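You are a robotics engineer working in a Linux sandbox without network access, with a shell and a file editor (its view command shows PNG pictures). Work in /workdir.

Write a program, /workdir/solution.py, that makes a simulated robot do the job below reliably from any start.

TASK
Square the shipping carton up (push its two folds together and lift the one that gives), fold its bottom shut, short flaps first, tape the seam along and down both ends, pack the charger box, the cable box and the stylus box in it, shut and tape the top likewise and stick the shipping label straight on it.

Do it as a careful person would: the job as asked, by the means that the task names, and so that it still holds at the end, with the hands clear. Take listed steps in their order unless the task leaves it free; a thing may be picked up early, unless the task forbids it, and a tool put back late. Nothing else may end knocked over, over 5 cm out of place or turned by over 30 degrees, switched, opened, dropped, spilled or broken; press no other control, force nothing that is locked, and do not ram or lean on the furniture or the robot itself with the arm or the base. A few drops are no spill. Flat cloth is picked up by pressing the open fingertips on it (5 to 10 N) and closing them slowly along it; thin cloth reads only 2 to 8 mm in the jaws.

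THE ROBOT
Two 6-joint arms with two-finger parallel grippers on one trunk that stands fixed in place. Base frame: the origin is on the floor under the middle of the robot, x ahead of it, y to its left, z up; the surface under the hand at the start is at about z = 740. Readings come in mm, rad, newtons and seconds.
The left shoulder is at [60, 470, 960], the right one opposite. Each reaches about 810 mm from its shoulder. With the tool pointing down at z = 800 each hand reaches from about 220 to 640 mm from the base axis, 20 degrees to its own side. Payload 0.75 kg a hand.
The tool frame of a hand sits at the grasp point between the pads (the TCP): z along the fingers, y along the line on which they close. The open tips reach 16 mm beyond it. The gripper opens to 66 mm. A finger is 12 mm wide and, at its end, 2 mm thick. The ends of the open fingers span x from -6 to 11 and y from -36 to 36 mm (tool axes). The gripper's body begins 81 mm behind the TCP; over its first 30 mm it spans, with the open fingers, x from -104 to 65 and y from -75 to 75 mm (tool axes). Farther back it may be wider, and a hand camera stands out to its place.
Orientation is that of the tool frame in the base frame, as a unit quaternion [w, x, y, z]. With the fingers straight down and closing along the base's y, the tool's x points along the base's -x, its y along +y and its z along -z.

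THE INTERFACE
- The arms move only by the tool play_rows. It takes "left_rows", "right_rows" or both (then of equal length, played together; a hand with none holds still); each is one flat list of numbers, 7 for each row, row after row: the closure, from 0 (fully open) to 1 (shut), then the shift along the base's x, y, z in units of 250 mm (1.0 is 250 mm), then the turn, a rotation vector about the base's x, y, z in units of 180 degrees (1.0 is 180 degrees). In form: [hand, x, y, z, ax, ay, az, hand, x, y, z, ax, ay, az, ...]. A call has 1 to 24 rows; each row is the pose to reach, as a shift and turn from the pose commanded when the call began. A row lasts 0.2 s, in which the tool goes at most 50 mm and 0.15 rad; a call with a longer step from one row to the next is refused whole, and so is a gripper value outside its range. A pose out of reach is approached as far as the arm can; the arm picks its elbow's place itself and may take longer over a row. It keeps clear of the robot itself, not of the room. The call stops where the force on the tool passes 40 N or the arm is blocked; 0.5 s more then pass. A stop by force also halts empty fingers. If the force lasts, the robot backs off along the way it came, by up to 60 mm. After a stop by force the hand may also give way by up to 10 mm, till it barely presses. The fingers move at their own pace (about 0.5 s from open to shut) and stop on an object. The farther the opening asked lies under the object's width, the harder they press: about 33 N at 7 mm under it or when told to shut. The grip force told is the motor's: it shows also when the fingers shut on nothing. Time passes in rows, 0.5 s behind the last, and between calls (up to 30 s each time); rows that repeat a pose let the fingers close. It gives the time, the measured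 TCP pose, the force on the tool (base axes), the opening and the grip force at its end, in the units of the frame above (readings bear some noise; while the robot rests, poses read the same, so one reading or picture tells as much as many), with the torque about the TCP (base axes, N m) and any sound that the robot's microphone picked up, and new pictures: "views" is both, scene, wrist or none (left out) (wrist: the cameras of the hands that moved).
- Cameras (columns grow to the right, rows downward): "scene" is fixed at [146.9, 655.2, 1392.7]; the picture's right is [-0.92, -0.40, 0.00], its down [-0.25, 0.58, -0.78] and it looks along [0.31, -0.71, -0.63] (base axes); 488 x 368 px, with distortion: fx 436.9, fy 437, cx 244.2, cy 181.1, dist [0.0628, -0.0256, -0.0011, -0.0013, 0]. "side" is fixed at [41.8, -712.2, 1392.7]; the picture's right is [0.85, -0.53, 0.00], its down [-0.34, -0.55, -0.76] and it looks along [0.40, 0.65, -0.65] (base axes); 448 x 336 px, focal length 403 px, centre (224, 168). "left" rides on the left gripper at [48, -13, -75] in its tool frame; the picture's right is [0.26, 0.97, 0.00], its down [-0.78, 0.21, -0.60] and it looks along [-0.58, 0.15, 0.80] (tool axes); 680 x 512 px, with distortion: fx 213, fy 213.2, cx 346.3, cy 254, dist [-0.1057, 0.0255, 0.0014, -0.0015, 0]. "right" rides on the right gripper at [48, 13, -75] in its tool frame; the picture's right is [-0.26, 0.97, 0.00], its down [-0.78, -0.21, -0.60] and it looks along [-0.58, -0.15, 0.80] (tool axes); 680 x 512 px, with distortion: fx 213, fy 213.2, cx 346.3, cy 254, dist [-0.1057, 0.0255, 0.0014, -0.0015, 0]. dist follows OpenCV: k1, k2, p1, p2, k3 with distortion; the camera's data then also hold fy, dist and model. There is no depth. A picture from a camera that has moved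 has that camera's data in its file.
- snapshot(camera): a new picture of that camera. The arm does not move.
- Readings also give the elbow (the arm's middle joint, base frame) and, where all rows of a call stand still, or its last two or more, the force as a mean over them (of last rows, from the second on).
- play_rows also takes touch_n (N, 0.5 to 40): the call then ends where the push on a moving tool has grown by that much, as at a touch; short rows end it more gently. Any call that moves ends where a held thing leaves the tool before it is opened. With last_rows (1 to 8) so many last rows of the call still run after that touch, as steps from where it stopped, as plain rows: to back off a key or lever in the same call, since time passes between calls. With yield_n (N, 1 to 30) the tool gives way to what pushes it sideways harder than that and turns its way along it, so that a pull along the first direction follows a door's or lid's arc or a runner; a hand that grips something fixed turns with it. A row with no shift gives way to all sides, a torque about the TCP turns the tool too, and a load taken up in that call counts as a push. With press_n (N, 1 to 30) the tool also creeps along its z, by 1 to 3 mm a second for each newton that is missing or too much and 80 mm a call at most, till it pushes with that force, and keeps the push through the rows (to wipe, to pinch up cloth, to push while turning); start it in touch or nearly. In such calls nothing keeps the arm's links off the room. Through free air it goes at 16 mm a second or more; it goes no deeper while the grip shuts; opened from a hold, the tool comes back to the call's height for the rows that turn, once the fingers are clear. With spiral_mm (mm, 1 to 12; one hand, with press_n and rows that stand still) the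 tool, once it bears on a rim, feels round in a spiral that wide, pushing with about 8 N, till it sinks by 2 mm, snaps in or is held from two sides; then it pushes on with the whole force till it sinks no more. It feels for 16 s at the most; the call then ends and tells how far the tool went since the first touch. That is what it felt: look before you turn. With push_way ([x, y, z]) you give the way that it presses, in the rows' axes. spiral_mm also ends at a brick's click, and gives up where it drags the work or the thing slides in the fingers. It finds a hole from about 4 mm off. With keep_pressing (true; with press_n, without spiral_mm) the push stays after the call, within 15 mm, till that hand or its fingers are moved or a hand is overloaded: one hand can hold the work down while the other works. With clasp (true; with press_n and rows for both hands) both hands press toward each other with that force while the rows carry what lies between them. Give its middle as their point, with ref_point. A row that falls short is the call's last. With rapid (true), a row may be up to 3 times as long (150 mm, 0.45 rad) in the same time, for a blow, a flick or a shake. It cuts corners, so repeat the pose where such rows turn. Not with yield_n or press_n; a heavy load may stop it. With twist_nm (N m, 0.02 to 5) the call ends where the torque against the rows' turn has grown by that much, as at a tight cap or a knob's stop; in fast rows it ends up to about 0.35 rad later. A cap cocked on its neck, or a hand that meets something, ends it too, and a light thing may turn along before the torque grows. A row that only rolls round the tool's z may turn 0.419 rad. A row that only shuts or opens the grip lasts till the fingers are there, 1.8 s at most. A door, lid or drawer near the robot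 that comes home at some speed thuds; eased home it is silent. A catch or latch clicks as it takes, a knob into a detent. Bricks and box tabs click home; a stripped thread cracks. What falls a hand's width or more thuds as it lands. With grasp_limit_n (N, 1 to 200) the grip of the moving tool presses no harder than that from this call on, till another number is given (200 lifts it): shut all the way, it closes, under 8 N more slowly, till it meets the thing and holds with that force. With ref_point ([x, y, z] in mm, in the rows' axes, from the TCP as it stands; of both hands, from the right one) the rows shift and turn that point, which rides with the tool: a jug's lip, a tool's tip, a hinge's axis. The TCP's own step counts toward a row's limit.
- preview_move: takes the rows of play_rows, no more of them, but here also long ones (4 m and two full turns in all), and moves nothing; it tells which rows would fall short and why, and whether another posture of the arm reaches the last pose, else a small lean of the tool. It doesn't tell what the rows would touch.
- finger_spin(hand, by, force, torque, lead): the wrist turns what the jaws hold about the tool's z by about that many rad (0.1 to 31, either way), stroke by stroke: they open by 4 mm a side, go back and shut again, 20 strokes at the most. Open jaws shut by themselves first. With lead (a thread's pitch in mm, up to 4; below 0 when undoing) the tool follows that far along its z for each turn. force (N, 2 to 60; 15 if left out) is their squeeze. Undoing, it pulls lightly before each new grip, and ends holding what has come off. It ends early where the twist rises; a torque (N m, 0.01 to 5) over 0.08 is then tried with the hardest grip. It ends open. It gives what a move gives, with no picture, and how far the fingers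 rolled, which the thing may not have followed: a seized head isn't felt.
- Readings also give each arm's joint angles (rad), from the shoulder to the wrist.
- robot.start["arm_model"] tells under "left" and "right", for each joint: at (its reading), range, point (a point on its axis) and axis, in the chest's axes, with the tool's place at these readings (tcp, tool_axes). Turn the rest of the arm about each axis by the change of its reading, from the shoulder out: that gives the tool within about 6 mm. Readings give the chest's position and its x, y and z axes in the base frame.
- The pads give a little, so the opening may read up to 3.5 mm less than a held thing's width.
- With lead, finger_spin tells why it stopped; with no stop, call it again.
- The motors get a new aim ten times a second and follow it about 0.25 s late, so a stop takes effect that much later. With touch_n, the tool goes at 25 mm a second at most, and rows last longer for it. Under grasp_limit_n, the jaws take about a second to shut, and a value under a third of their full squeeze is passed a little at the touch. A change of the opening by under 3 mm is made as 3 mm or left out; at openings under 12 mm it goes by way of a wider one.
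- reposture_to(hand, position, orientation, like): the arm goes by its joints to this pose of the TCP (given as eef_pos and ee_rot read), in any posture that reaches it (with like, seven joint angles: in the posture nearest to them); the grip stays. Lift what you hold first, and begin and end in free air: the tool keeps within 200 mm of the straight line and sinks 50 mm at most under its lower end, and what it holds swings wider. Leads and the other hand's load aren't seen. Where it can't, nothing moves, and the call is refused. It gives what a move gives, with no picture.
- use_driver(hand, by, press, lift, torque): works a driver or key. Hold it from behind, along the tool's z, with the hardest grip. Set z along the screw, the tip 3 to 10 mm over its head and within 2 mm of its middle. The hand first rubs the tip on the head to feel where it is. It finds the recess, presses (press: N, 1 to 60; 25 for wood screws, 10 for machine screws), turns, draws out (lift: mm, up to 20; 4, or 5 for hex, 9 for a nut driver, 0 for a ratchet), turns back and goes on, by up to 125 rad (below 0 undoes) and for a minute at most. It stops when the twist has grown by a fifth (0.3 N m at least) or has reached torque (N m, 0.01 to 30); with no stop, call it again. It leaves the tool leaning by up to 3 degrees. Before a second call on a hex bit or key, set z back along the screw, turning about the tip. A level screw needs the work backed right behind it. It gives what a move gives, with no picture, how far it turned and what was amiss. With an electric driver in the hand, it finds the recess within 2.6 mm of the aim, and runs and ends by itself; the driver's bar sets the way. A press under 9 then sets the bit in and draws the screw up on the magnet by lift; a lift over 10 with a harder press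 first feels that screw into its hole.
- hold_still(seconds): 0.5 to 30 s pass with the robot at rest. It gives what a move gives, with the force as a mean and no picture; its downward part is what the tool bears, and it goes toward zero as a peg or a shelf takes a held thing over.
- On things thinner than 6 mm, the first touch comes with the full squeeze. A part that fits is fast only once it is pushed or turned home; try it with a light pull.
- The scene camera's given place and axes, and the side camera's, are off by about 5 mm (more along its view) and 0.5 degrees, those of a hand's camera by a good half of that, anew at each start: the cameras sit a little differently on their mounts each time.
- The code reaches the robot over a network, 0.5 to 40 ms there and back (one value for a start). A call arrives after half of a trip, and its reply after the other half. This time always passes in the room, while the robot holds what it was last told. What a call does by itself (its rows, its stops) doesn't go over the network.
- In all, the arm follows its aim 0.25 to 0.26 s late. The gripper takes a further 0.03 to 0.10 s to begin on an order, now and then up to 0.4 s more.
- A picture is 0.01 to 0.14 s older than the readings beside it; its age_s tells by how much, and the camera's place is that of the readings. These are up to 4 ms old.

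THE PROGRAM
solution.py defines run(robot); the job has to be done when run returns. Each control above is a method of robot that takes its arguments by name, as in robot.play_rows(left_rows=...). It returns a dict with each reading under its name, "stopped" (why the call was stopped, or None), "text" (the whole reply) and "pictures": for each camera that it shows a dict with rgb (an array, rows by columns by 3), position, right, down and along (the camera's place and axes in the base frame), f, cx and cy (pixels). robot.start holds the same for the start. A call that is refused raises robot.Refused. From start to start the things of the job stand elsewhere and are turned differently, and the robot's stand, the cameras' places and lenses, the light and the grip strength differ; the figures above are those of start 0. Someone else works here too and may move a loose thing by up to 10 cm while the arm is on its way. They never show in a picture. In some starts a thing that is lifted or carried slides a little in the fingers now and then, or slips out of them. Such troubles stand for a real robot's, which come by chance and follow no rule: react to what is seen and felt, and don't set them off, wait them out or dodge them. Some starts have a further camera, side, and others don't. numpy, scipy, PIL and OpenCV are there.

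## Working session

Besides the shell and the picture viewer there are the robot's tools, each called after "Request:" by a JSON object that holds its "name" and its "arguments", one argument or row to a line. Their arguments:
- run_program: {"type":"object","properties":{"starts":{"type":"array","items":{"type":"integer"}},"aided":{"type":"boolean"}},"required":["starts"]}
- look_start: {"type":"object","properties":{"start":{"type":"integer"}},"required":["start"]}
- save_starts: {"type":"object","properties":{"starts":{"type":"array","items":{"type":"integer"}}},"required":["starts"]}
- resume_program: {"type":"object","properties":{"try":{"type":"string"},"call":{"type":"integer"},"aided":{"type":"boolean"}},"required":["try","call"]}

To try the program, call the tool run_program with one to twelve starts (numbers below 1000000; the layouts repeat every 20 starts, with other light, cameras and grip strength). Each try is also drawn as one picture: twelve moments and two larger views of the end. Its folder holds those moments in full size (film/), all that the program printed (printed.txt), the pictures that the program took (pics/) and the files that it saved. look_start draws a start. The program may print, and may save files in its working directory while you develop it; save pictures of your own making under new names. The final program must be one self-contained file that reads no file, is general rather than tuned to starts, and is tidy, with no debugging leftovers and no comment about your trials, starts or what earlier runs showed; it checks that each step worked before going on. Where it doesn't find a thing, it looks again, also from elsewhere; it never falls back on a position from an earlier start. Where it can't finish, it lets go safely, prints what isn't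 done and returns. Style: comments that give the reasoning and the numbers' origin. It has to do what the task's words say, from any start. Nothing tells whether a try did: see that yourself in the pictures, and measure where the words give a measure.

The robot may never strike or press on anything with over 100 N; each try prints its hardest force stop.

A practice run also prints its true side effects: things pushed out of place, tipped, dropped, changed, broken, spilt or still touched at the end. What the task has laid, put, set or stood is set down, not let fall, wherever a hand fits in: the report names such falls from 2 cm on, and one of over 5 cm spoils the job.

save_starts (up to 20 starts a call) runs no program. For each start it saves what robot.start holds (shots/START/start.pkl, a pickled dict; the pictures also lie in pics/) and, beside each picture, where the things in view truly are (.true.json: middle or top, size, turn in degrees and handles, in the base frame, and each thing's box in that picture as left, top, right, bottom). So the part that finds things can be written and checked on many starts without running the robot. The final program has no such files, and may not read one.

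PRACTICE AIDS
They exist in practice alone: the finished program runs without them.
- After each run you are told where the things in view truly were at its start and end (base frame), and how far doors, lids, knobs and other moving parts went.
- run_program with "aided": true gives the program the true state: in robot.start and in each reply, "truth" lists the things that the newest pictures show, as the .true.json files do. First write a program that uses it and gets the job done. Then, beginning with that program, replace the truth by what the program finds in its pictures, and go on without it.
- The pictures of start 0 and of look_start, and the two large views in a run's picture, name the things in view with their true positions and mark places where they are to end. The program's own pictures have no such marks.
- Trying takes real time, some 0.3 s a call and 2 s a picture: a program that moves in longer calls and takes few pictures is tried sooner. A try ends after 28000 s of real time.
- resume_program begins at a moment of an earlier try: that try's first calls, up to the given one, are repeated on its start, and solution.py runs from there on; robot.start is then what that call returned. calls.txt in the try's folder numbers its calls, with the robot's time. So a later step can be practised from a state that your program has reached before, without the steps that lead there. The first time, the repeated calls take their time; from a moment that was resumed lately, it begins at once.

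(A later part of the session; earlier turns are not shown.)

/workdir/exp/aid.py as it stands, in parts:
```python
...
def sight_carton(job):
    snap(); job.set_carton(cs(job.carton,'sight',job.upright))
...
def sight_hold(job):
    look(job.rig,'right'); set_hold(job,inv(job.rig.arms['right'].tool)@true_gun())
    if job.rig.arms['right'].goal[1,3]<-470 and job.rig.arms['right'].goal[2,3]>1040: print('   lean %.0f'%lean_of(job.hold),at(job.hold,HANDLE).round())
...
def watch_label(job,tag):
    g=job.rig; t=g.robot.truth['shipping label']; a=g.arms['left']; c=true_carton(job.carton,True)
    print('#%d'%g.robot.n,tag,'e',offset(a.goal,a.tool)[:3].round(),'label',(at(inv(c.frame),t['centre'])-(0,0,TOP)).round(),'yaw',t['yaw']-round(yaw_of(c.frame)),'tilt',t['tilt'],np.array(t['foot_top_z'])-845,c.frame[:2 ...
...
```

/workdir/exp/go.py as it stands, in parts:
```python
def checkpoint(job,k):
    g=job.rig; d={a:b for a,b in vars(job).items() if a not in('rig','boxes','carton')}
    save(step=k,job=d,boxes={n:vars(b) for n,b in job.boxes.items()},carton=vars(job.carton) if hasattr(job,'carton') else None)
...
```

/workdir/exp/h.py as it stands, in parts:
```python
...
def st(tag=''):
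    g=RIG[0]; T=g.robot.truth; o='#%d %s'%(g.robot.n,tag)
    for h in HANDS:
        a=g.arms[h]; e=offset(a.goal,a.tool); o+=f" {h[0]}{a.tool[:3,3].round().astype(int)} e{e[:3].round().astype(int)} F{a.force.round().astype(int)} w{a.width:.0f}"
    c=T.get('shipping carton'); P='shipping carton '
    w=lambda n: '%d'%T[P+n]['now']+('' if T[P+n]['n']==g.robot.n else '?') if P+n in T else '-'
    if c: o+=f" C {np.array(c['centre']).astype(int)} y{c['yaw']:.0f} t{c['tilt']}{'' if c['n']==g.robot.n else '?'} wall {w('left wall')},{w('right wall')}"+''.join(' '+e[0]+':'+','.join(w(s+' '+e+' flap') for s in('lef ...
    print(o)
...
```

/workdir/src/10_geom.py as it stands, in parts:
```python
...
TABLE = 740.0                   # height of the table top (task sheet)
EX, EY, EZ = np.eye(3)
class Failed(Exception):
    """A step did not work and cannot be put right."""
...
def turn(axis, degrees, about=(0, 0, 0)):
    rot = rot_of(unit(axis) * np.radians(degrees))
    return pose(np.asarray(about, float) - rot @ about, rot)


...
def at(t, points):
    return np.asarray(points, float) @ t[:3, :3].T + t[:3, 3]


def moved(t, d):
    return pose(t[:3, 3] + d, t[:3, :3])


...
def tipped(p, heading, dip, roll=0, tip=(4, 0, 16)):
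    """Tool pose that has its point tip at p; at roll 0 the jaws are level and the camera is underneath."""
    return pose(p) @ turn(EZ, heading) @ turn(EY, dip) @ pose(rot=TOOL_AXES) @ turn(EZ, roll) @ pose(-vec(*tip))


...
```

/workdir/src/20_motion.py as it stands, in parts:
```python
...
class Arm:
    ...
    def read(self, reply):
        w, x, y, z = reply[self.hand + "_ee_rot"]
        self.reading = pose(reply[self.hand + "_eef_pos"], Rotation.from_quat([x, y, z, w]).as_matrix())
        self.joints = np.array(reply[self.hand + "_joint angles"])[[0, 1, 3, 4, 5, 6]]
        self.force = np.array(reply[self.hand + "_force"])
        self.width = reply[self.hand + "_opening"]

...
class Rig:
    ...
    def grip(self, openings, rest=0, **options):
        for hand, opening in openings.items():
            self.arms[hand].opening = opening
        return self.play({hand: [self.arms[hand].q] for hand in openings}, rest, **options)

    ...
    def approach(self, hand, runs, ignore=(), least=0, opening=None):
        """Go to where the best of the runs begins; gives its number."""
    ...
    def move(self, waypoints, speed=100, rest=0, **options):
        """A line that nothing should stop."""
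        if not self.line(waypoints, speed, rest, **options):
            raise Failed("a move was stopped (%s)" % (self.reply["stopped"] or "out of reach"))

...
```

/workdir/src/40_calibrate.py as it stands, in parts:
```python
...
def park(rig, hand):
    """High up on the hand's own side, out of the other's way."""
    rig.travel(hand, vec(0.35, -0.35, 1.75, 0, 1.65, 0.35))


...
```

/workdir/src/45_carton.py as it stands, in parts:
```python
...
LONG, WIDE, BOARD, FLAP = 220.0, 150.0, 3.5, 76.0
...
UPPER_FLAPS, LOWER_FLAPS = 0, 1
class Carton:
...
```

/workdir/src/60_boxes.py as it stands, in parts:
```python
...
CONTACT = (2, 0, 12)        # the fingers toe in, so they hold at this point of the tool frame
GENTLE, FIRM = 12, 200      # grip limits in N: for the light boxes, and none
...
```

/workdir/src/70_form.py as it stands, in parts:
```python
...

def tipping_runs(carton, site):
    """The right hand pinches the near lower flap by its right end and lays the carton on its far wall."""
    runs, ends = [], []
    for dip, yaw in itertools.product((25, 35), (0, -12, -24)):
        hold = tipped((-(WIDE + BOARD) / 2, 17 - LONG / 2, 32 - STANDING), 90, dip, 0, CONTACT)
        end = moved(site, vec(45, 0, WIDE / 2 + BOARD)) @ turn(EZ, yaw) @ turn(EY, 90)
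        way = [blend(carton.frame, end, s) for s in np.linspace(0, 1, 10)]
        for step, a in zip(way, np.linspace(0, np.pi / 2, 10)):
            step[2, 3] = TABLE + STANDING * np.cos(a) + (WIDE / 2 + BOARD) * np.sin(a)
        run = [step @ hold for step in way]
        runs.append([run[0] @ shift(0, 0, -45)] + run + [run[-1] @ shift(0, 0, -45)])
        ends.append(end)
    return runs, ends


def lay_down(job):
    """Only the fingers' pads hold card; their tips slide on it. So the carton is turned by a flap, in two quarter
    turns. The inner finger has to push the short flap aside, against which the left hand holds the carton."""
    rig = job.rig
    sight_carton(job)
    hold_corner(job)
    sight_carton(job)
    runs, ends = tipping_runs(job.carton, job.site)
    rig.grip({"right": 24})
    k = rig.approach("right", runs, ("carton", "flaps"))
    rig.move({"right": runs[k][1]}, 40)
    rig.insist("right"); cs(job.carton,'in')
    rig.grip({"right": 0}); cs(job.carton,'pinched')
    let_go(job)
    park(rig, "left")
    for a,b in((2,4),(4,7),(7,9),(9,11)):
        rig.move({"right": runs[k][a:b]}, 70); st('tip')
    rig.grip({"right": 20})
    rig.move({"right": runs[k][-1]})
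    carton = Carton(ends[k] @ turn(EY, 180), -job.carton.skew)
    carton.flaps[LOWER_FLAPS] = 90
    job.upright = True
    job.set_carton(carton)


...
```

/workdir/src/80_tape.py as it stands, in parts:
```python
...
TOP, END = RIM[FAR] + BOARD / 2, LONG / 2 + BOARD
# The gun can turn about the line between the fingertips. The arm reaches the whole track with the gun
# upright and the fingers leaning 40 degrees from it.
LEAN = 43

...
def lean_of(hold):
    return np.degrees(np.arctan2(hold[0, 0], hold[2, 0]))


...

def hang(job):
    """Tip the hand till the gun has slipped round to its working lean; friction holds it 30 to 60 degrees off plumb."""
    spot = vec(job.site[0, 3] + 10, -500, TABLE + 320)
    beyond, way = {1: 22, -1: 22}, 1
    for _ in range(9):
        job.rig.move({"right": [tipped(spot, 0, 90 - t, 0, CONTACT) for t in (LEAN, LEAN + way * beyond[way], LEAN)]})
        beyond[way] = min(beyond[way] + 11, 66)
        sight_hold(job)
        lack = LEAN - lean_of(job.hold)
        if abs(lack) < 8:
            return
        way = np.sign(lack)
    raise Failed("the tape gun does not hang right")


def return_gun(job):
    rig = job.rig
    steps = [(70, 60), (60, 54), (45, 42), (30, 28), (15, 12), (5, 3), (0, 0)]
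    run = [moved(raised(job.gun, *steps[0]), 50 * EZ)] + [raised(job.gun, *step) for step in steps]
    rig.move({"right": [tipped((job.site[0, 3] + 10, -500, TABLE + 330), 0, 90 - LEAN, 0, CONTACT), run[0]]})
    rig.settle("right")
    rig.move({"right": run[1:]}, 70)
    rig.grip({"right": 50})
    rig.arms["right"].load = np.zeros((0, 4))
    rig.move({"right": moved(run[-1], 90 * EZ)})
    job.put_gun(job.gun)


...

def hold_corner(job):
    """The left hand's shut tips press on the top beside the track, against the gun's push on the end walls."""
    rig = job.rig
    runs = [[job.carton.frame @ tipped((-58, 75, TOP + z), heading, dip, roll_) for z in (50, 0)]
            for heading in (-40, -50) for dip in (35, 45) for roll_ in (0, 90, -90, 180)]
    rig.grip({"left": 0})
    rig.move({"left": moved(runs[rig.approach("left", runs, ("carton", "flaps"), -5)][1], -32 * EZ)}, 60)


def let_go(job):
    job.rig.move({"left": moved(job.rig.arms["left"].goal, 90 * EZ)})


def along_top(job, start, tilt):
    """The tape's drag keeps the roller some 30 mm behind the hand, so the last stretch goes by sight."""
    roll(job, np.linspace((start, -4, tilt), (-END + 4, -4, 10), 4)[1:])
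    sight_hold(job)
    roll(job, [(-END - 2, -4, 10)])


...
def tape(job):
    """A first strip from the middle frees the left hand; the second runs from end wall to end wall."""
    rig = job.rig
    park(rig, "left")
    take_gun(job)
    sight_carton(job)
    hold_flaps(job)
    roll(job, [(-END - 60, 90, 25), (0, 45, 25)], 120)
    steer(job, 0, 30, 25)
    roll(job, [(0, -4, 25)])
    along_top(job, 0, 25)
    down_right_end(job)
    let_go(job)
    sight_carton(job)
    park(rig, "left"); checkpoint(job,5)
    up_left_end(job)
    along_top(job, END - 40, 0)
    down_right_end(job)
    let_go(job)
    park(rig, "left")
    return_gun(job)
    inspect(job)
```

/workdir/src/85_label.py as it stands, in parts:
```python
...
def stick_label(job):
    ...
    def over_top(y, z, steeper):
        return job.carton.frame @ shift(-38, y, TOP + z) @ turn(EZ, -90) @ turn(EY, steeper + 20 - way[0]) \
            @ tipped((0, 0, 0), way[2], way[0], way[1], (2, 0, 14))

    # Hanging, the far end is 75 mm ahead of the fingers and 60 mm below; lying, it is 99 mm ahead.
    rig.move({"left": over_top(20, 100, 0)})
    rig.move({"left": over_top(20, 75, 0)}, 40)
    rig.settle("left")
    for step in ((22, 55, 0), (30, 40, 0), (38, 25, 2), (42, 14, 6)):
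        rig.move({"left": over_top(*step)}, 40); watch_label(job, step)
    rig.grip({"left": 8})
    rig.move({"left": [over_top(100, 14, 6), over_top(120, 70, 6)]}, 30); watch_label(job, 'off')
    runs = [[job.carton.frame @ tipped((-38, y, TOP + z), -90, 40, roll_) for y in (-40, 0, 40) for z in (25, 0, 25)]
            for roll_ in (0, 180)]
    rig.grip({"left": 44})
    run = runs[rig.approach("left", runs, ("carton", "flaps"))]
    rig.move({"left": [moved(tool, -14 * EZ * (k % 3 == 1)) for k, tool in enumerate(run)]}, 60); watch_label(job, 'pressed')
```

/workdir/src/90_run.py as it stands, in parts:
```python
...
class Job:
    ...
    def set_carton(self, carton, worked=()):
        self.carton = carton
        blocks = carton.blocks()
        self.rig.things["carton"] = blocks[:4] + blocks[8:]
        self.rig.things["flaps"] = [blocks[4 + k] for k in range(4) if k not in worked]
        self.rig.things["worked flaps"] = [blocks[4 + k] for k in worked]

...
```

```bash
cd /workdir && ./o
```

```text
runs/069_start13
   approach right 0 of 1 gap 131 [-0.4  0.2  2.  -0.   1.  -0.6]
tilt 55 lim 0 f 0 w 0 21.6 32.2 lean 1 [ 2.8 -0.3 12.7] play 0
tilt 55 lim 20 f 19.5 w 22.0 21.6 32.0 lean 34 [ 4.  -0.8 13.2] play -0
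tilt 55 lim 14 f 13.6 w 22.0 21.6 31.4 lean 34 [ 3.6 -0.4 13.2] play -0
tilt 55 lim 10 f 9.9 w 22.0 21.6 31.0 lean 42 [ 4.1 -0.2 12.7] play -0
tilt 55 lim 7 f 7.2 w 22.0 21.6 30.7 lean 45 [ 4.8 -0.4 13.1] play -1
tilt 15 lim 0 f 0 w 0 21.6 31.5 lean 45 [ 3.5 -0.4 12.9] play -0
tilt 15 lim 14 f 13.5 w 22.0 21.6 30.9 lean 27 [ 3.8 -0.6 14. ] play -0
tilt 15 lim 10 f 10.1 w 22.0 21.6 30.4 lean 27 [ 4.1 -0.7 13.9] play -0
tilt 60 lim 10 f 9.5 w 22.0 21.6 31.1 lean 55 [ 6.7 -0.3 13.7] play -0
tilt 25 lim 10 f 10.3 w 22.0 21.6 31.3 lean 30 [ 5.3 -0.8 16.5] play 0
tilt 60 lim 10 f 9.7 w 22.0 21.6 31.4 lean 54 [ 7.7 -0.4 15.7] play -0
tilt 25 lim 7 f 6.9 w 22.0 21.6 30.9 lean 18 [ 6.1 -0.7 20.2] play -1
tilt 60 lim 7 f 7.1 w 22.0 21.6 31.4 lean 64 [18.1 -0.7 19.1] play -0
tilt 25 lim 5 f 6.8 w 22.0 21.6 30.8 lean 19 [11.9 -0.9 33.1] play 0
tilt 55 lim 5 f 7.1 w 22.0 21.6 31.5 lean 59 [27.5 -0.3 24.9] play -1
```

```bash
cd /workdir && python3 - <<'E'
p='src/80_tape.py'; s=open(p).read()
a=s.index('def hang(job):'); b=s.index('def return_gun')
s=s[:a]+'''def hang(job):
    """Tilt the hand and ease the grip: at 11 N the gun swings to some 8 degrees from plumb, and does not yet slide."""
    rig, wanted = job.rig, LEAN - 6 * job.upright
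    tilt = wanted + 8
    for _ in range(6):
        rig.move({"right": tipped((job.site[0, 3] + 10, -500, TABLE + 300), 0, 90 - tilt, 0, CONTACT)})
        rig.grip({"right": 0}, rest=4, grasp_limit_n=11)
        rig.grip({"right": 0}, rest=2, grasp_limit_n=FIRM)
        sight_hold(job)
        lack = wanted - lean_of(job.hold)
        if abs(lack) < 7:
            return
        tilt = np.clip(tilt + lack, 20, 80)
    raise Failed("the tape gun does not hang right")


'''+s[b:]
s=s.replace("LEAN = 43","LEAN = 48").replace("leaning 40 degrees from it","leaning 40 to 55 degrees from it")
open(p,'w').write(s)
E
./go 7 runs/058_start13/state_221.pkl
```

```text
(no output)
```

Request:
{"name": "resume_program", "arguments": {
  "try": "058_start13",
  "call": 221,
  "aided": true
}}

```text
start 13: the program ran to its end; ended at 664 s after 148 calls; force stops 0; side effects: none; picture: runs/070_start13/film.png
truly, at the start (base frame, mm): shipping carton middle [425.0, -175.0, 742.0], turned -90.0 degrees; charger box middle [427.0, 10.0, 758.0], turned 13.0 degrees; shipping carton inside top [380.0, -175.0, 818.0], turned -90.0 degrees; cable box middle [434.0, 150.0, 752.0], turned 140.0 degrees; stylus box middle [329.0, 128.0, 751.0], turned 106.0 degrees; shipping label middle [535.0, 95.0, 815.0], turned -90.0 degrees; shipping carton left bottom flap middle [340.0, -140.0, 748.0], turned to 0.0 degrees (shut 90.0, open 0.0); shipping carton front bottom flap middle [336.0, -175.0, 742.0], turned to 0.0 degrees (shut 90.0, open 0.0); shipping carton left wall middle [425.0, -140.0, 748.0], turned to 2.0 degrees (shut 90.0, open 0.0); shipping carton back bottom flap middle [336.0, -325.0, 751.0], turned to 0.0 degrees (shut 90.0, open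 0.0); shipping carton back wall middle [425.0, -325.0, 751.0], turned to 178.0 degrees (shut 90.0, open 0.0); shipping carton right bottom flap middle [340.0, -360.0, 744.0], turned to -0.0 degrees (shut 90.0, open 0.0); shipping carton left top flap middle [510.0, -140.0, 748.0], turned to 0.0 degrees (shut 90.0, open 0.0); shipping carton front top flap middle [514.0, -175.0, 742.0], turned to 0.0 degrees (shut 90.0, open 0.0); shipping carton right wall middle [425.0, -360.0, 744.0], turned to 2.0 degrees (shut 90.0, open 0.0); shipping carton back top flap middle [514.0, -325.0, 751.0], turned to 0.0 degrees (shut 90.0, open 0.0)
truly, at the end (base frame, mm): shipping carton middle [412.0, -201.0, 792.0], turned -79.0 degrees; charger box middle [378.0, 238.0, 758.0], turned 44.0 degrees; shipping carton inside top [336.0, -216.0, 748.0], turned -79.0 degrees; cable box middle [434.0, 150.0, 752.0], turned 140.0 degrees; stylus box middle [280.0, 201.0, 751.0], turned 90.0 degrees; shipping label middle [535.0, 95.0, 815.0], turned -90.0 degrees; shipping carton front top flap middle [414.0, -200.0, 881.0], turned to -4.1 degrees (shut 90.0, open 0.0); shipping carton right top flap middle [357.0, -317.0, 877.0], turned to 11.0 degrees (shut 90.0, open 0.0); shipping carton left top flap middle [314.0, -105.0, 877.0], turned to 0.0 degrees (shut 90.0, open 0.0); shipping carton back top flap middle [261.0, -228.0, 881.0], turned to 0.8 degrees (shut 90.0, open 0.0); shipping carton right wall middle [358.0, -324.0, 792.0], turned to 91.0 degrees (shut 90.0, open 0.0); shipping carton left wall middle [314.0, -105.0, 792.0], turned to 91.0 degrees (shut 90.0, open 0.0); shipping carton front bottom flap middle [374.0, -208.0, 742.0], turned to 90.4 degrees (shut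 90.0, open 0.0); shipping carton back wall middle [260.0, -228.0, 792.0], turned to 89.0 degrees (shut 90.0, open 0.0); shipping carton right bottom flap middle [351.0, -287.0, 746.0], turned to 90.9 degrees (shut 90.0, open 0.0); shipping carton left bottom flap middle [321.0, -143.0, 746.0], turned to 90.4 degrees (shut 90.0, open 0.0)
truly, parts that move: shipping carton left bottom flap turns from 90 (shut) to 0 (open) degrees: 0 at the start, 0 to 91.7 on the way, 90.4 at the end; shipping carton front bottom flap turns from 90 (shut) to 0 (open) degrees: 0 at the start, 0 to 90.5 on the way, 90.4 at the end; shipping carton left wall turns from 90 (shut) to 0 (open) degrees: 2 at the start, 2 to 91 on the way, 91 at the end; shipping carton back bottom flap turns from 90 (shut) to 0 (open) degrees: 0 at the start, 0 to 90.3 on the way, 90.2 at the end; shipping carton back wall turns from 90 (shut) to 0 (open) degrees: 178 at the start, 89 to 178 on the way, 89 at the end; shipping carton right bottom flap turns from 90 (shut) to 0 (open) degrees: -0 at the start, -0 to 92.8 on the way, 90.9 at the end; shipping carton left top flap turns from 90 (shut) to 0 (open) degrees: 0 at the start, 0 to 0 on the way, 0 at the end; shipping carton front top flap turns from 90 (shut) to 0 (open) degrees: 0 at the start, -4.1 to 2.3 on the way, -4.1 at the end
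```

```bash
cd /workdir && ./o
```

```text
runs/070_start13
== 5 taping the bottom
   approach right 0 of 1 gap 131 [-0.4  0.2  2.  -0.   1.  -0.6]
   lean 63 [ 8. -0. 13.]
   lean 49 [ 7. -0. 15.]
#20 sight l e[-1  1  3] F[ 4 -1  0] r e[ 1  1 -5] F[-6  1 -8] C [ 348 -216  866] [ 0  0 10] skew 1 [[52, 88, 52, 93], [1, 0, 0, 0]] mf1
   approach left 2 of 4 gap 144 [ 1.1  0.7  0.9  0.3  0.8 -0.5]
#27 (0, 45, 25) roller [-2. -3. 39.] phi 24 lean -1 play -0 e [ 3. -0. -4.] C [ 348. -216.] 10 
#29 ('steer', 0, 30, 25) roller [ 1. -4. 24.] phi 24 lean -1 play -1 e [ 3.  2. -4.] C [ 348. -216.] 10 
#31 ('steer', 0, 30, 25) roller [-6. -4. 26.] phi 24 lean -1 play -0 e [ 2.  1. -7.] C [ 348. -216.] 10 
#33 ('steer', 0, 30, 25) roller [-4. -4. 29.] phi 24 lean -1 play -0 e [ 3.  1. -7.] C [ 348. -216.] 10 
#35 ('steer', 0, 30, 25) roller [-4. -5. 28.] phi 23 lean -1 play -0 e [ 4.  1. -7.] C [ 348. -216.] 10 
#36 (0, -4, 25) roller [ 7.  4. 12.] phi 26 lean 2 play -0 e [ 0. -1. 14.] C [ 348. -216.] 10 rip
#37 (-109, -4, 10) roller [  9. -92.  12.] phi 14 lean 2 play 1 e [-0.  1. 14.] C [ 348. -216.] 10 rip, rip
#39 (-115, -4, 10) roller [   8. -106.   12.] phi 12 lean 2 play 1 e [ 0.  2. 15.] C [ 348. -216.] 10 
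#41 (-139, 4, 78) roller [  -2. -142.   -9.] phi 75 lean -0 play -1 e [-0.  2. -3.] C [ 348. -216.] 10 
#43 ('steer', -134, -4, 78) roller [  -1. -137.  -17.] phi 75 lean -1 play -1 e [ 1.  2. -3.] C [ 348. -216.] 10 
#45 ('steer', -134, -4, 78) roller [  -5. -137.   -7.] phi 77 lean -1 play -1 e [ 0.  2. -3.] C [ 348. -216.] 10 
#47 ('steer', -134, -4, 78) roller [  -0. -137.   -7.] phi 77 lean 0 play -1 e [ 1.  0. -4.] C [ 348. -216.] 10 
#48 (-113, 0, 78) roller [   5. -126.  -15.] phi 76 lean 1 play -2 e [ 2. -5. -1.] C [ 347. -214.] 10 rip
#49 (-113, -46, 78) roller [   6. -126.  -59.] phi 74 lean 0 play -2 e [ 2. -3. -1.] C [ 347. -211.] 9 rip
#50 (-243, -45, 40) roller [  -1. -252.  -52.] phi 39 lean -1 play -2 e [ 0.  1. -5.] C [ 347. -211.] 9 snap
#51 (-223, 60, 20) roller [   2. -237.   54.] phi 18 lean -0 play -2 e [ 2. -1. -6.] C [ 347. -211.] 9 
#53 sight l e[ 0 -1 -3] F[-1  1 -8] r e[ 2 -1 -5] F[  0  -3 -11] C [ 347 -211  866] [0 0 9] skew 1 [[90, 92, 90, 93], [1, 0, 0, 0]] mf1
saved at 275
#55 (153, 35, 0) roller [ -4. 143.  29.] phi -3 lean -1 play -3 e [-0.  1. -7.] C [ 347. -211.] 9 
#57 ('steer', 145, -48, 0) roller [  0. 137. -56.] phi -3 lean -0 play -3 e [ 2.  1. -8.] C [ 347. -211.] 9 
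#59 ('steer', 145, -48, 0) roller [ -6. 142. -50.] phi -1 lean -1 play -2 e [  1.   1. -10.] C [ 347. -211.] 9 
#61 ('steer', 145, -48, 0) roller [ -3. 141. -45.] phi -1 lean -1 play -2 e [ 2. -0. -7.] C [ 347. -211.] 9 
#63 ('steer', 145, -48, 0) roller [ -4. 141. -46.] phi -1 lean -1 play -3 e [ 1.  0. -6.] C [ 347. -211.] 9 
   approach left 1 of 16 gap 22 [ 1.5  0.7  1.  -1.   0.9 -0.3]
#69 (122, -40, 0, 6) roller [ -9. 125. -46.] phi -2 lean -1 play 0 e [-1.  5. -6.] C [ 350. -215.] 9 
#70 (122, -40, 0, 9) roller [-11. 126. -45.] phi -2 lean -1 play 2 e [-4.  6. -5.] C [ 350. -216.] 9 rip
#71 (122, 3, 0, 11) roller [ -7. 125.  -2.] phi -3 lean -0 play 4 e [-4.  6. -7.] C [ 350. -216.] 9 rip
#72 (106, 22, 0, 9) roller [-1. 91. 19.] phi -6 lean 0 play 1 e [ 1.  3. -7.] C [ 350. -216.] 9 
#73 (106, -4, 0, 6) roller [ 1. 92. 12.] phi -4 lean 1 play -1 e [ 1. -2. 13.] C [ 350. -216.] 9 rip
#74 sight l e[ 5 -5 31] F[-1  1 19] r e[ 1 -2 13] F[ 2 14 15] C [ 350 -216  866] [0 0 9] skew 1 [[90, 92, 90, 93], [1, 0, -1, 0]] mf1
#76 (-109, -4, 10) roller [  3. -87.  12.] phi 15 lean 1 play -0 e [-1.  2. 15.] C [ 350. -216.] 9 rip
#78 (-115, -4, 10) roller [  10. -104.   12.] phi 12 lean 3 play 0 e [-0.  2. 15.] C [ 350. -216.] 9 rip
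#80 (-139, 4, 78) roller [  -0. -139.  -10.] phi 75 lean -0 play -2 e [ 0.  2. -3.] C [ 350. -216.] 9 
#82 ('steer', -134, -4, 78) roller [  -1. -134.  -16.] phi 76 lean -0 play -1 e [ 1.  1. -2.] C [ 350. -216.] 9 
#84 ('steer', -134, -4, 78) roller [  -5. -135.   -9.] phi 77 lean -1 play -1 e [ 0.  1. -3.] C [ 350. -216.] 9 
#86 ('steer', -134, -4, 78) roller [  -1. -137.   -9.] phi 76 lean -0 play -2 e [ 0.  1. -3.] C [ 350. -216.] 9 
#88 ('steer', -134, -4, 78) roller [  -1. -135.   -7.] phi 77 lean -0 play -2 e [ 1.  1. -2.] C [ 350. -216.] 9 
#89 (-112, 0, 78) roller [   1. -126.  -18.] phi 73 lean -0 play -4 e [ 2. -6. -1.] C [ 350. -216.] 9 rip
#90 (-112, -46, 78) roller [   2. -125.  -64.] phi 73 lean -0 play -4 e [ 3. -5. -0.] C [ 350. -216.] 9 rip
#91 (-243, -45, 40) roller [  -5. -255.  -56.] phi 37 lean -2 play -4 e [ 1.  1. -5.] C [ 350. -216.] 9 snap
#92 (-223, 60, 20) roller [  -7. -238.   52.] phi 17 lean -2 play -4 e [ 3. -2. -6.] C [ 350. -216.] 9 
   approach left 3 of 4 gap 134 [0.9 0.1 2.  1.2 0.4 1.6]
   cpu 3 saved at 331
== 6 turning it over
#111 sight l e[ 0 -2  1] F[ 0 -1 -7] r e[ 1  0 10] F[ 3  0 -1] C [ 348 -215  866] [0 0 9] skew 1 [[90, 92, 90, 93], [0, 0, 0, 0]] mf1
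   approach left 12 of 16 gap 101 [ 1.4  0.7  1.  -0.6  0.9  0.9]
#116 sight l e[ 3 -7 34] F[ 1 -8 19] r e[ 0  0 11] F[3 1 0] C [ 348 -215  866] [0 0 9] skew 1 [[90, 92, 90, 93], [0, 0, 0, 0]] mf1
   approach right 3 of 6 gap 26 [-0.2  0.4  2.4  1.   1.1 -2.9]
#123 in l e[ 3 -7 34] F[ 0 -2 19] r e[ 3 -3 -1] F[  8  -6 -12] C [ 348 -216  866] [0 0 9] skew 1 [[90, 92, 90, 93], [0, 0, 0, 31]] mf1
#124 pinched l e[ 3 -7 34] F[ 0 -2 19] r e[ 3 -3  0] F[ 9 -6 -6] C [ 348 -215  867] [0 0 9] skew 1 [[90, 92, 90, 93], [0, 0, 0, 30]] mf1
#127 tip l[ 310  377 1110] e[ 0  0 -3] F[ 8 -4  5] w0 r[ 275 -333  830] e[ 1 -1 -1] F[-4  0 -9] w2 C [ 289 -229  912] y-81 t110 wall 91?,91 b:91,92,90,90 t:0,29,0,0
#128 tip l[ 309  377 1109] e[ 0  1 -3] F[ 8 -4  3] w0 r[ 278 -335  885] e[ 1 -2 -1] F[-10   0   2] w2 C [ 327 -225  940] y-80 t140 wall 91?,91 b:91,92,90,90 t:0,29,0,0
#129 tip l[ 309  377 1109] e[ 0  1 -3] F[ 7 -3  3] w0 r[ 298 -332  900] e[ 1 -1  0] F[-11  -1   2] w2 C [ 361 -220  929] y-80 t160 wall 91,91 b:91,92,90,90 t:0,29,0,0
#130 tip l[ 309  377 1109] e[ 0  1 -3] F[ 6 -3  2] w0 r[ 329 -328  896] e[ 1 -1  1] F[-10   0   4] w2 C [ 398 -215  895] y-80 t180 wall 91,91 b:91,91,90,90 t:0,29,0,0
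#133 sight l e[-1  1 -3] F[ 5 -3  2] r e[ 1 -2  1] F[-13   2   5] C [ 407 -197  818] [  9 -89   7] skew 1 [[0, 0, 1, 11], [90, 91, 90, 90]] mf3
   approach right 1 of 4 gap 10 [ 1.5  0.1  2.8 -1.9  1.2  1.4]
   cpu 1 saved at 368
```

View /workdir/runs/070_start13/film.png

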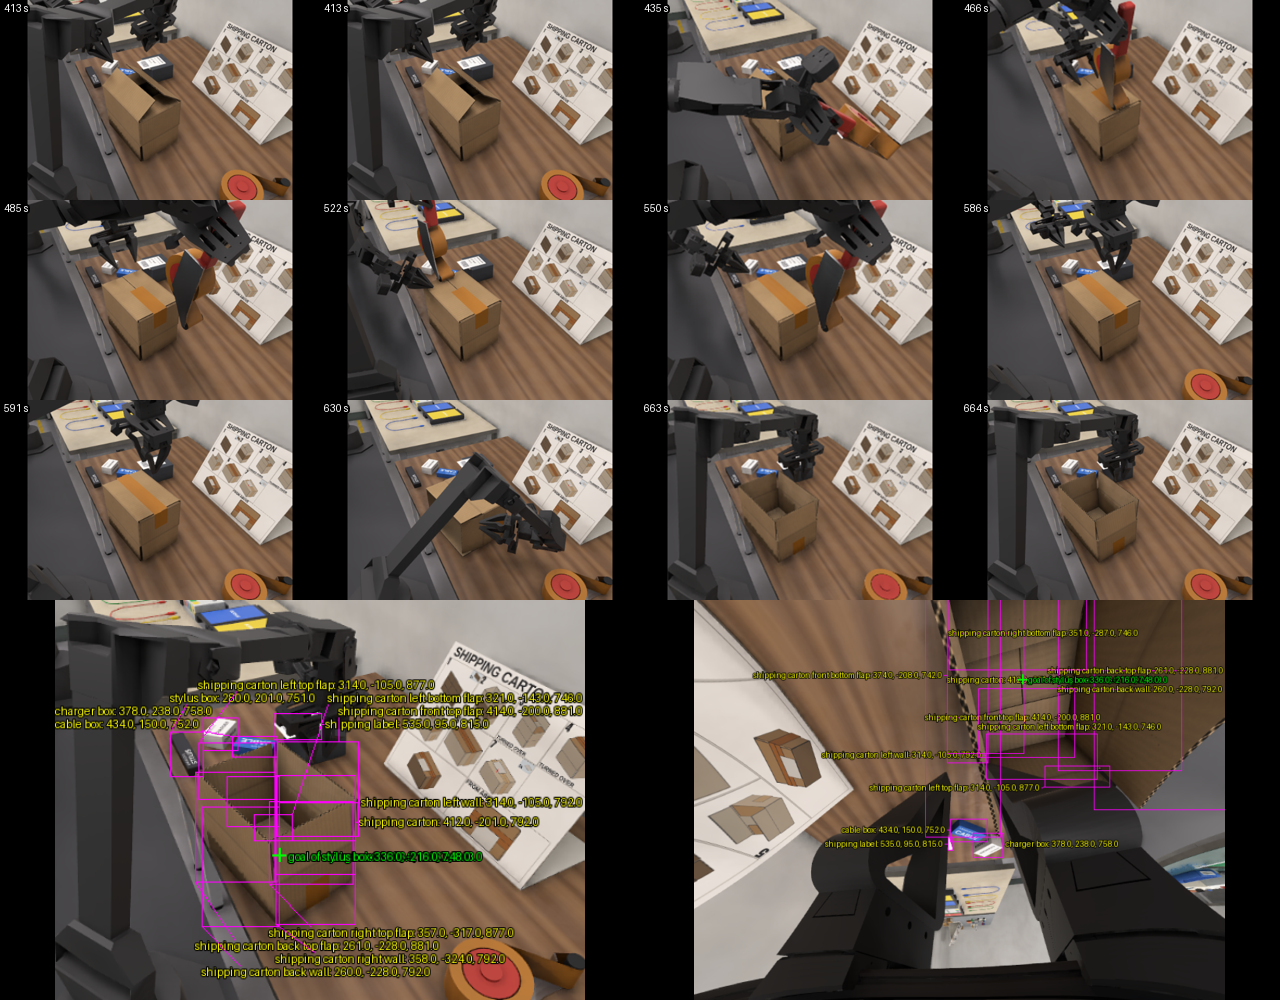

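```bash
cd /workdir && python3 - <<'E'
p='src/85_label.py'; s=open(p).read()
a=s.index('    rig.grip({"left": 8})')
s=s[:a]+'''    # The glue holds on to the lower finger, so the right hand pins the label while that is drawn out.
    runs = [[job.carton.frame @ tipped((-38, y, TOP + z), 90, dip, roll_) for y in (-35, -45, -15, 15, 45) for z in (30, 0, 30)]
            for dip in (60, 70) for roll_ in (0, 180)]
    rig.grip({"right": 44})
    run = runs[rig.approach("right", [run[:3] for run in runs], ("carton", "flaps"))]
    run = [moved(tool, -8 * EZ * (k % 3 == 1)) for k, tool in enumerate(run)]
    rig.move({"right": run[1]}, 50); watch_label(job, 'pinned')
    rig.grip({"left": 8})
    rig.move({"left": [over_top(100, 14, 6), over_top(120, 70, 6)]}, 30); watch_label(job, 'off')
    park(rig, "left")
    rig.move({"right": run[2:]}, 60); watch_label(job, 'pressed')
'''
open(p,'w').write(s)
p='src/80_tape.py'; s=open(p).read()
s=s.replace('park(rig, "left"); checkpoint(job,5)','park(rig, "left")')
open(p,'w').write(s)
E
./go 13 runs/058_start13/state_221.pkl
```

```text
(no output)
```

Request:
{"name": "resume_program", "arguments": {
  "try": "058_start13",
  "call": 221,
  "aided": true
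}}

```text
start 13: the program ran to its end; ended at 463 s after 39 calls; force stops 0; side effects: ship gun is still touched; picture: runs/071_start13/film.png
truly, at the start (base frame, mm): shipping carton middle [425.0, -175.0, 742.0], turned -90.0 degrees; charger box middle [427.0, 10.0, 758.0], turned 13.0 degrees; shipping carton inside top [380.0, -175.0, 818.0], turned -90.0 degrees; cable box middle [434.0, 150.0, 752.0], turned 140.0 degrees; stylus box middle [329.0, 128.0, 751.0], turned 106.0 degrees; shipping label middle [535.0, 95.0, 815.0], turned -90.0 degrees; shipping carton left bottom flap middle [340.0, -140.0, 748.0], turned to 0.0 degrees (shut 90.0, open 0.0); shipping carton front bottom flap middle [336.0, -175.0, 742.0], turned to 0.0 degrees (shut 90.0, open 0.0); shipping carton left wall middle [425.0, -140.0, 748.0], turned to 2.0 degrees (shut 90.0, open 0.0); shipping carton back bottom flap middle [336.0, -325.0, 751.0], turned to 0.0 degrees (shut 90.0, open 0.0); shipping carton back wall middle [425.0, -325.0, 751.0], turned to 178.0 degrees (shut 90.0, open 0.0); shipping carton right bottom flap middle [340.0, -360.0, 744.0], turned to -0.0 degrees (shut 90.0, open 0.0); shipping carton left top flap middle [510.0, -140.0, 748.0], turned to 0.0 degrees (shut 90.0, open 0.0); shipping carton front top flap middle [514.0, -175.0, 742.0], turned to 0.0 degrees (shut 90.0, open 0.0); shipping carton right wall middle [425.0, -360.0, 744.0], turned to 2.0 degrees (shut 90.0, open 0.0); shipping carton back top flap middle [514.0, -325.0, 751.0], turned to 0.0 degrees (shut 90.0, open 0.0)
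truly, at the end (base frame, mm): shipping carton middle [273.0, -230.0, 866.0], turned -80.0 degrees; charger box middle [378.0, 238.0, 758.0], turned 44.0 degrees; cable box middle [434.0, 150.0, 752.0], turned 140.0 degrees; stylus box middle [280.0, 201.0, 751.0], turned 90.0 degrees; shipping label middle [535.0, 95.0, 815.0], turned -90.0 degrees; red tape gun middle [345.0, -484.0, 951.0], turned -176.0 degrees; shipping carton right wall middle [367.0, -326.0, 866.0], turned to 91.0 degrees (shut 90.0, open 0.0); shipping carton right bottom flap middle [360.0, -288.0, 911.0], turned to 92.7 degrees (shut 90.0, open 0.0); shipping carton front bottom flap middle [302.0, -225.0, 941.0], turned to 51.8 degrees (shut 90.0, open 0.0); shipping carton back bottom flap middle [394.0, -206.0, 941.0], turned to 52.1 degrees (shut 90.0, open 0.0); shipping carton right top flap middle [367.0, -326.0, 782.0], turned to -0.0 degrees (shut 90.0, open 0.0); shipping carton back wall middle [424.0, -201.0, 866.0], turned to 89.0 degrees (shut 90.0, open 0.0); shipping carton left bottom flap middle [337.0, -143.0, 914.0], turned to 88.2 degrees (shut 90.0, open 0.0); shipping carton front top flap middle [273.0, -230.0, 778.0], turned to 0.0 degrees (shut 90.0, open 0.0); shipping carton left wall middle [330.0, -105.0, 866.0], turned to 91.0 degrees (shut 90.0, open 0.0)
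truly, parts that move: shipping carton left bottom flap turns from 90 (shut) to 0 (open) degrees: 0 at the start, 0 to 88.2 on the way, 88.2 at the end; shipping carton front bottom flap turns from 90 (shut) to 0 (open) degrees: 0 at the start, 0 to 51.8 on the way, 51.8 at the end; shipping carton left wall turns from 90 (shut) to 0 (open) degrees: 2 at the start, 2 to 91 on the way, 91 at the end; shipping carton back bottom flap turns from 90 (shut) to 0 (open) degrees: 0 at the start, 0 to 52.1 on the way, 52.1 at the end; shipping carton back wall turns from 90 (shut) to 0 (open) degrees: 178 at the start, 89 to 178 on the way, 89 at the end; shipping carton right bottom flap turns from 90 (shut) to 0 (open) degrees: -0 at the start, -0 to 92.7 on the way, 92.7 at the end; shipping carton left top flap turns from 90 (shut) to 0 (open) degrees: 0 at the start, 0 to 0 on the way, 0 at the end; shipping carton front top flap turns from 90 (shut) to 0 (open) degrees: 0 at the start, 0 to 0 on the way, 0 at the end
EXC
```

```bash
cd /workdir; ./o | sed -n '/== 6/,$p'
```

```text
(no output)
```

```bash
cd /workdir && ./o
```

```text
runs/071_start13
== 5 taping the bottom
   approach right 0 of 1 gap 131 [-0.4  0.2  2.  -0.   1.  -0.6]
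   lean 70 [10. -1. 15.]
   lean 33 [ 7. -1. 20.]
   lean 35 [ 8. -0. 20.]
   lean 56 [11. -1. 18.]
   lean 56 [12. -0. 18.]
   lean 56 [11. -0. 19.]
Traceback (most recent call last):
  File "solution.py", line 1666, in run
    try: main(g,S)
         ~~~~^^^^^
  File "solution.py", line 1723, in main
    t=time.process_time(); print('==',k,STEPS[k][0]); STEPS[k][1](job); print('   cpu %.0f'%(time.process_time()-t),end=' '); checkpoint(job,k+1)
                                                      ~~~~~~~~~~~^^^^^
  File "solution.py", line 1449, in tape
    take_gun(job)
    ~~~~~~~~^^^^^
  File "solution.py", line 1316, in take_gun
    hang(job)
    ~~~~^^^^^
  File "solution.py", line 1332, in hang
    raise Failed("the tape gun does not hang right")
<run_path>.Failed: the tape gun does not hang right
```

```bash
cd /workdir && python3 - <<'E'
p='src/80_tape.py'; s=open(p).read()
a=s.index('def hang(job):'); b=s.index('def return_gun')
s=s[:a]+'''def hang(job):
    """Tilt the hand and ease the grip by stages, so that the gun sinks toward plumb without swinging through.
    At 10 N it stops some 10 degrees short; at 7 N it would slide."""
    rig, wanted = job.rig, LEAN - 8 * job.upright
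    tilt = wanted + 7
    for _ in range(6):
        rig.move({"right": tipped((job.site[0, 3] + 10, -500, TABLE + 300), 0, 90 - tilt, 0, CONTACT)})
        for limit in (22, 15, 10.5, FIRM):
            rig.grip({"right": 0}, rest=2, grasp_limit_n=limit)
        sight_hold(job)
        lack = wanted - lean_of(job.hold)
        if abs(lack) < 10:
            return
        tilt = np.clip(tilt + 0.7 * lack, 20, 80)
    raise Failed("the tape gun does not hang right")


'''+s[b:]
s=s.replace("LEAN = 48","LEAN = 50").replace("leaning 40 to 55 degrees from it","leaning 40 to 60 degrees from it")
open(p,'w').write(s)
E
./go 13 runs/058_start13/state_221.pkl
```

```text
(no output)
```

Request:
{"name": "resume_program", "arguments": {
  "try": "058_start13",
  "call": 221,
  "aided": true
}}

```text
start 13: the program ran to its end; ended at 626 s after 126 calls; force stops 0; side effects: none; picture: runs/072_start13/film.png
truly, at the start (base frame, mm): shipping carton middle [425.0, -175.0, 742.0], turned -90.0 degrees; charger box middle [427.0, 10.0, 758.0], turned 13.0 degrees; shipping carton inside top [380.0, -175.0, 818.0], turned -90.0 degrees; cable box middle [434.0, 150.0, 752.0], turned 140.0 degrees; stylus box middle [329.0, 128.0, 751.0], turned 106.0 degrees; shipping label middle [535.0, 95.0, 815.0], turned -90.0 degrees; shipping carton left bottom flap middle [340.0, -140.0, 748.0], turned to 0.0 degrees (shut 90.0, open 0.0); shipping carton front bottom flap middle [336.0, -175.0, 742.0], turned to 0.0 degrees (shut 90.0, open 0.0); shipping carton left wall middle [425.0, -140.0, 748.0], turned to 2.0 degrees (shut 90.0, open 0.0); shipping carton back bottom flap middle [336.0, -325.0, 751.0], turned to 0.0 degrees (shut 90.0,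 open 0.0); shipping carton back wall middle [425.0, -325.0, 751.0], turned to 178.0 degrees (shut 90.0, open 0.0); shipping carton right bottom flap middle [340.0, -360.0, 744.0], turned to -0.0 degrees (shut 90.0, open 0.0); shipping carton left top flap middle [510.0, -140.0, 748.0], turned to 0.0 degrees (shut 90.0, open 0.0); shipping carton front top flap middle [514.0, -175.0, 742.0], turned to 0.0 degrees (shut 90.0, open 0.0); shipping carton right wall middle [425.0, -360.0, 744.0], turned to 2.0 degrees (shut 90.0, open 0.0); shipping carton back top flap middle [514.0, -325.0, 751.0], turned to 0.0 degrees (shut 90.0, open 0.0)
truly, at the end (base frame, mm): shipping carton middle [374.0, -202.0, 895.0], turned -53.0 degrees; charger box middle [378.0, 238.0, 758.0], turned 44.0 degrees; cable box middle [434.0, 150.0, 752.0], turned 140.0 degrees; stylus box middle [280.0, 201.0, 751.0], turned 90.0 degrees; shipping label middle [535.0, 95.0, 815.0], turned -90.0 degrees; shipping carton right top flap middle [368.0, -334.0, 819.0], turned to 12.6 degrees (shut 90.0, open 0.0); shipping carton front top flap middle [303.0, -255.0, 895.0], turned to 0.1 degrees (shut 90.0, open 0.0); shipping carton right wall middle [440.0, -291.0, 818.0], turned to 91.0 degrees (shut 90.0, open 0.0); shipping carton back top flap middle [301.0, -253.0, 742.0], turned to 1.1 degrees (shut 90.0, open 0.0); shipping carton front bottom flap middle [415.0, -172.0, 857.0], turned to 90.4 degrees (shut 90.0, open 0.0); shipping carton back wall middle [373.0, -200.0, 742.0], turned to 89.0 degrees (shut 90.0, open 0.0); shipping carton back bottom flap middle [413.0, -170.0, 780.0], turned to 90.2 degrees (shut 90.0, open 0.0); shipping carton left top flap middle [238.0, -162.0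, 819.0], turned to 0.0 degrees (shut 90.0, open 0.0); shipping carton left bottom flap middle [366.0, -115.0, 818.0], turned to 91.2 degrees (shut 90.0, open 0.0); shipping carton left wall middle [307.0, -111.0, 819.0], turned to 91.0 degrees (shut 90.0, open 0.0); red tape gun middle [460.0, -588.0, 769.0], turned 12.0 degrees
truly, parts that move: shipping carton left bottom flap turns from 90 (shut) to 0 (open) degrees: 0 at the start, 0 to 92.2 on the way, 91.2 at the end; shipping carton front bottom flap turns from 90 (shut) to 0 (open) degrees: 0 at the start, 0 to 90.5 on the way, 90.4 at the end; shipping carton left wall turns from 90 (shut) to 0 (open) degrees: 2 at the start, 2 to 91 on the way, 91 at the end; shipping carton back bottom flap turns from 90 (shut) to 0 (open) degrees: 0 at the start, 0 to 90.4 on the way, 90.2 at the end; shipping carton back wall turns from 90 (shut) to 0 (open) degrees: 178 at the start, 89 to 178 on the way, 89 at the end; shipping carton right bottom flap turns from 90 (shut) to 0 (open) degrees: -0 at the start, -0 to 93.7 on the way, 92.4 at the end; shipping carton left top flap turns from 90 (shut) to 0 (open) degrees: 0 at the start, 0 to 0 on the way, 0 at the end; shipping carton front top flap turns from 90 (shut) to 0 (open) degrees: 0 at the start, -0.2 to 1.2 on the way, 0.1 at the end
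EXC
```

```bash
cd /workdir; ./o | grep -E "lean [0-9]+ \[" ; ./o | sed -n '/== 6/,$p'
```

```text
   lean 43 [ 4. -1. 14.]
== 6 turning it over
#102 sight l e[-2 -2  0] F[ 0 -1 -7] r e[ 1  0 10] F[ 3  0 -1] C [ 346 -214  866] [0 0 9] skew 1 [[90, 92, 90, 94], [0, 0, 1, 0]] mf1
   approach left 12 of 16 gap 101 [ 1.4  0.7  1.  -0.6  0.9  0.9]
#109 sight l e[ 1 -6 35] F[ 0 -7 19] r e[ 1  0 11] F[ 3  0 -1] C [ 346 -215  866] [0 0 9] skew 1 [[90, 92, 90, 94], [0, 0, 1, 0]] mf1
   approach right 3 of 6 gap 26 [-0.2  0.4  2.4  1.   1.1 -2.9]
#115 in l e[ 0 -7 34] F[ 0 -1 20] r e[ 2 -3  0] F[  8  -6 -12] C [ 346 -215  867] [0 0 9] skew 1 [[90, 92, 90, 94], [0, 0, 1, 32]] mf1
#116 pinched l e[ 0 -7 34] F[ 0 -2 19] r e[ 2 -2  0] F[ 6 -4 -6] C [ 347 -214  867] [0 0 9] skew 1 [[90, 92, 90, 94], [0, 0, 1, 31]] mf1
#119 tip l[ 308  376 1109] e[-1  0 -3] F[ 8 -4  4] w0 r[ 272 -331  832] e[-1  0  1] F[-3  1 -7] w2 C [ 285 -228  912] y-80 t110 wall 91?,91 b:91,93,90,90 t:0,31,0,0
#120 tip l[ 308  376 1109] e[-2  0 -4] F[ 7 -3  3] w0 r[ 277 -334  885] e[ 0 -1  0] F[-10   0   3] w2 C [ 325 -225  940] y-80 t141 wall 91?,91 b:91,92,90,90 t:0,31,0,0
#121 tip l[ 308  376 1109] e[-2  0 -4] F[ 6 -4  3] w0 r[ 296 -332  900] e[ 0 -1  0] F[-10   0   2] w2 C [ 359 -220  928] y-80 t161 wall 91,91 b:91,92,90,90 t:0,31,0,1
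#122 tip l[ 307  376 1108] e[-2  0 -4] F[ 6 -3  1] w0 r[ 328 -328  895] e[ 0 -1  0] F[-13  -2   6] w2 C [ 393 -208  896] y-78 t180 wall 91,91 b:91,92,90,90 t:0,24,0,1
#125 sight l e[-2  0 -4] F[ 5 -2  1] r e[ 0 -1  4] F[-11   1   5] C [ 373 -201  819] [ 29 -86  28] skew 1 [[0, 0, 1, 13], [90, 91, 90, 90]] mf2
   approach right 2 of 4 gap -8 [-0.2  0.1  2.9  1.7  1.3 -1.3]
Traceback (most recent call last):
  File "solution.py", line 1667, in run
    try: main(g,S)
         ~~~~^^^^^
  File "solution.py", line 1724, in main
    t=time.process_time(); print('==',k,STEPS[k][0]); STEPS[k][1](job); print('   cpu %.0f'%(time.process_time()-t),end=' '); checkpoint(job,k+1)
                                                      ~~~~~~~~~~~^^^^^
  File "solution.py", line 1267, in turn_over
    stand_up(job)
    ~~~~~~~~^^^^^
  File "solution.py", line 1079, in stand_up
    run = runs[rig.approach("right", runs, ("carton", "flaps"))]
               ~~~~~~~~~~~~^^^^^^^^^^^^^^^^^^^^^^^^^^^^^^^^^^^^
  File "solution.py", line 448, in approach
    raise Failed("the %s hand has no room" % hand)
<run_path>.Failed: the right hand has no room
```

```bash
cd /workdir && python3 - <<'E'
p='src/80_tape.py'; s=open(p).read()
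a=s.index('def hold_corner(job):'); b=s.index('def let_go')
s=s[:a]+s[b:]
a=s.index('def let_go'); b=s.index('def along_top')
s=s[:a]+s[b:]
s=s.replace("    hold_corner(job)\n","    pin_down(job, (-58, 75, TOP))\n")
s=s.replace('''    let_go(job)
    sight_carton(job)
    park(rig, "left")
''','''    let_go(job)
    sight_carton(job)
''').replace('''    let_go(job)
    park(rig, "left")
''','''    let_go(job)
''')
open(p,'w').write(s)
p='src/70_form.py'; s=open(p).read()
s=s.replace('''def tipping_runs(''','''def pin_down(job, point):
    """The left hand's shut tips press on this point of the carton's frame, so that the table's friction holds it.
    The wrist is soft: 32 mm of overlap make about 15 N."""
    rig, point = job.rig, at(job.carton.frame, point)
    runs = [[tipped(point + z * EZ, heading, dip, roll) for z in (50, 0)]
            for heading in (-30, -40) for dip in (35, 45) for roll in (0, 90, -90, 180)]
    rig.grip({"left": 0})
    rig.move({"left": moved(runs[rig.approach("left", runs, ("carton", "flaps"), -5)][1], -32 * EZ)}, 60)


def let_go(job):
    job.rig.move({"left": moved(job.rig.arms["left"].goal, 90 * EZ)})
    park(job.rig, "left")


def tipping_runs(''')
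s=s.replace("    hold_corner(job)\n","    pin_down(job, (-58, 75, TOP))\n")
s=s.replace('''    let_go(job)
    park(rig, "left")
    for a,b in((2,4),(4,7),(7,9),(9,11)):
        rig.move({"right": runs[k][a:b]}, 70); st('tip')
    rig.grip({"right": 20})
    rig.move({"right": runs[k][-1]})
    carton = Carton(ends[k] @ turn(EY, 180), -job.carton.skew)
    carton.flaps[LOWER_FLAPS] = 90
    job.upright = True
    job.set_carton(carton)
''','''    let_go(job)
    rig.move({"right": runs[k][2:-1]}, 70); st('tip')
    carton = Carton(ends[k] @ turn(EY, 180), -job.carton.skew)
    carton.flaps[LOWER_FLAPS] = 90
    job.upright = True
    job.set_carton(carton)
    pin_down(job, (WIDE / 2 + BOARD, 85, 0)); st('pinned')
    rig.grip({"right": 14}); st('open')
    rig.move({"right": runs[k][-1]}, 60); st('out')
    let_go(job)
''')
s=s.replace("against which the left hand holds the carton","and the left hand holds the carton while it goes in and out")
open(p,'w').write(s)
E
ls runs/072_start13/*.pkl; ./go 13 runs/072_start13/state_3*.pkl
```

```text
runs/072_start13/log.pkl
runs/072_start13/state_322.pkl
```

```bash
cd /workdir && grep -n "pin_down\|let_go\|hold_corner" src/*.py && tail -c 300 solution.py | head -c 100; echo; grep -c . solution.py; grep -n "^LAST" solution.py; ls runs | tail -2
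```

```text
src/70_form.py:269:def pin_down(job, point):
src/70_form.py:279:def let_go(job):
src/70_form.py:304:    pin_down(job, (-58, 75, TOP))
src/70_form.py:312:    let_go(job)
src/70_form.py:318:    pin_down(job, (WIDE / 2 + BOARD, 85, 0)); st('pinned')
src/70_form.py:321:    let_go(job)
src/80_tape.py:156:    pin_down(job, (-58, 75, TOP))
src/80_tape.py:178:    let_go(job)
src/80_tape.py:183:    let_go(job)
0\x00G@\x8bH\x00\x00\x00\x00\x00e\x8c\x04size\x94]\x94(G@z@\x00\x00\x00\x00\x00G@h \x00\x00\x00\x00\
1410
1726:LAST=13
071_start13
072_start13
```

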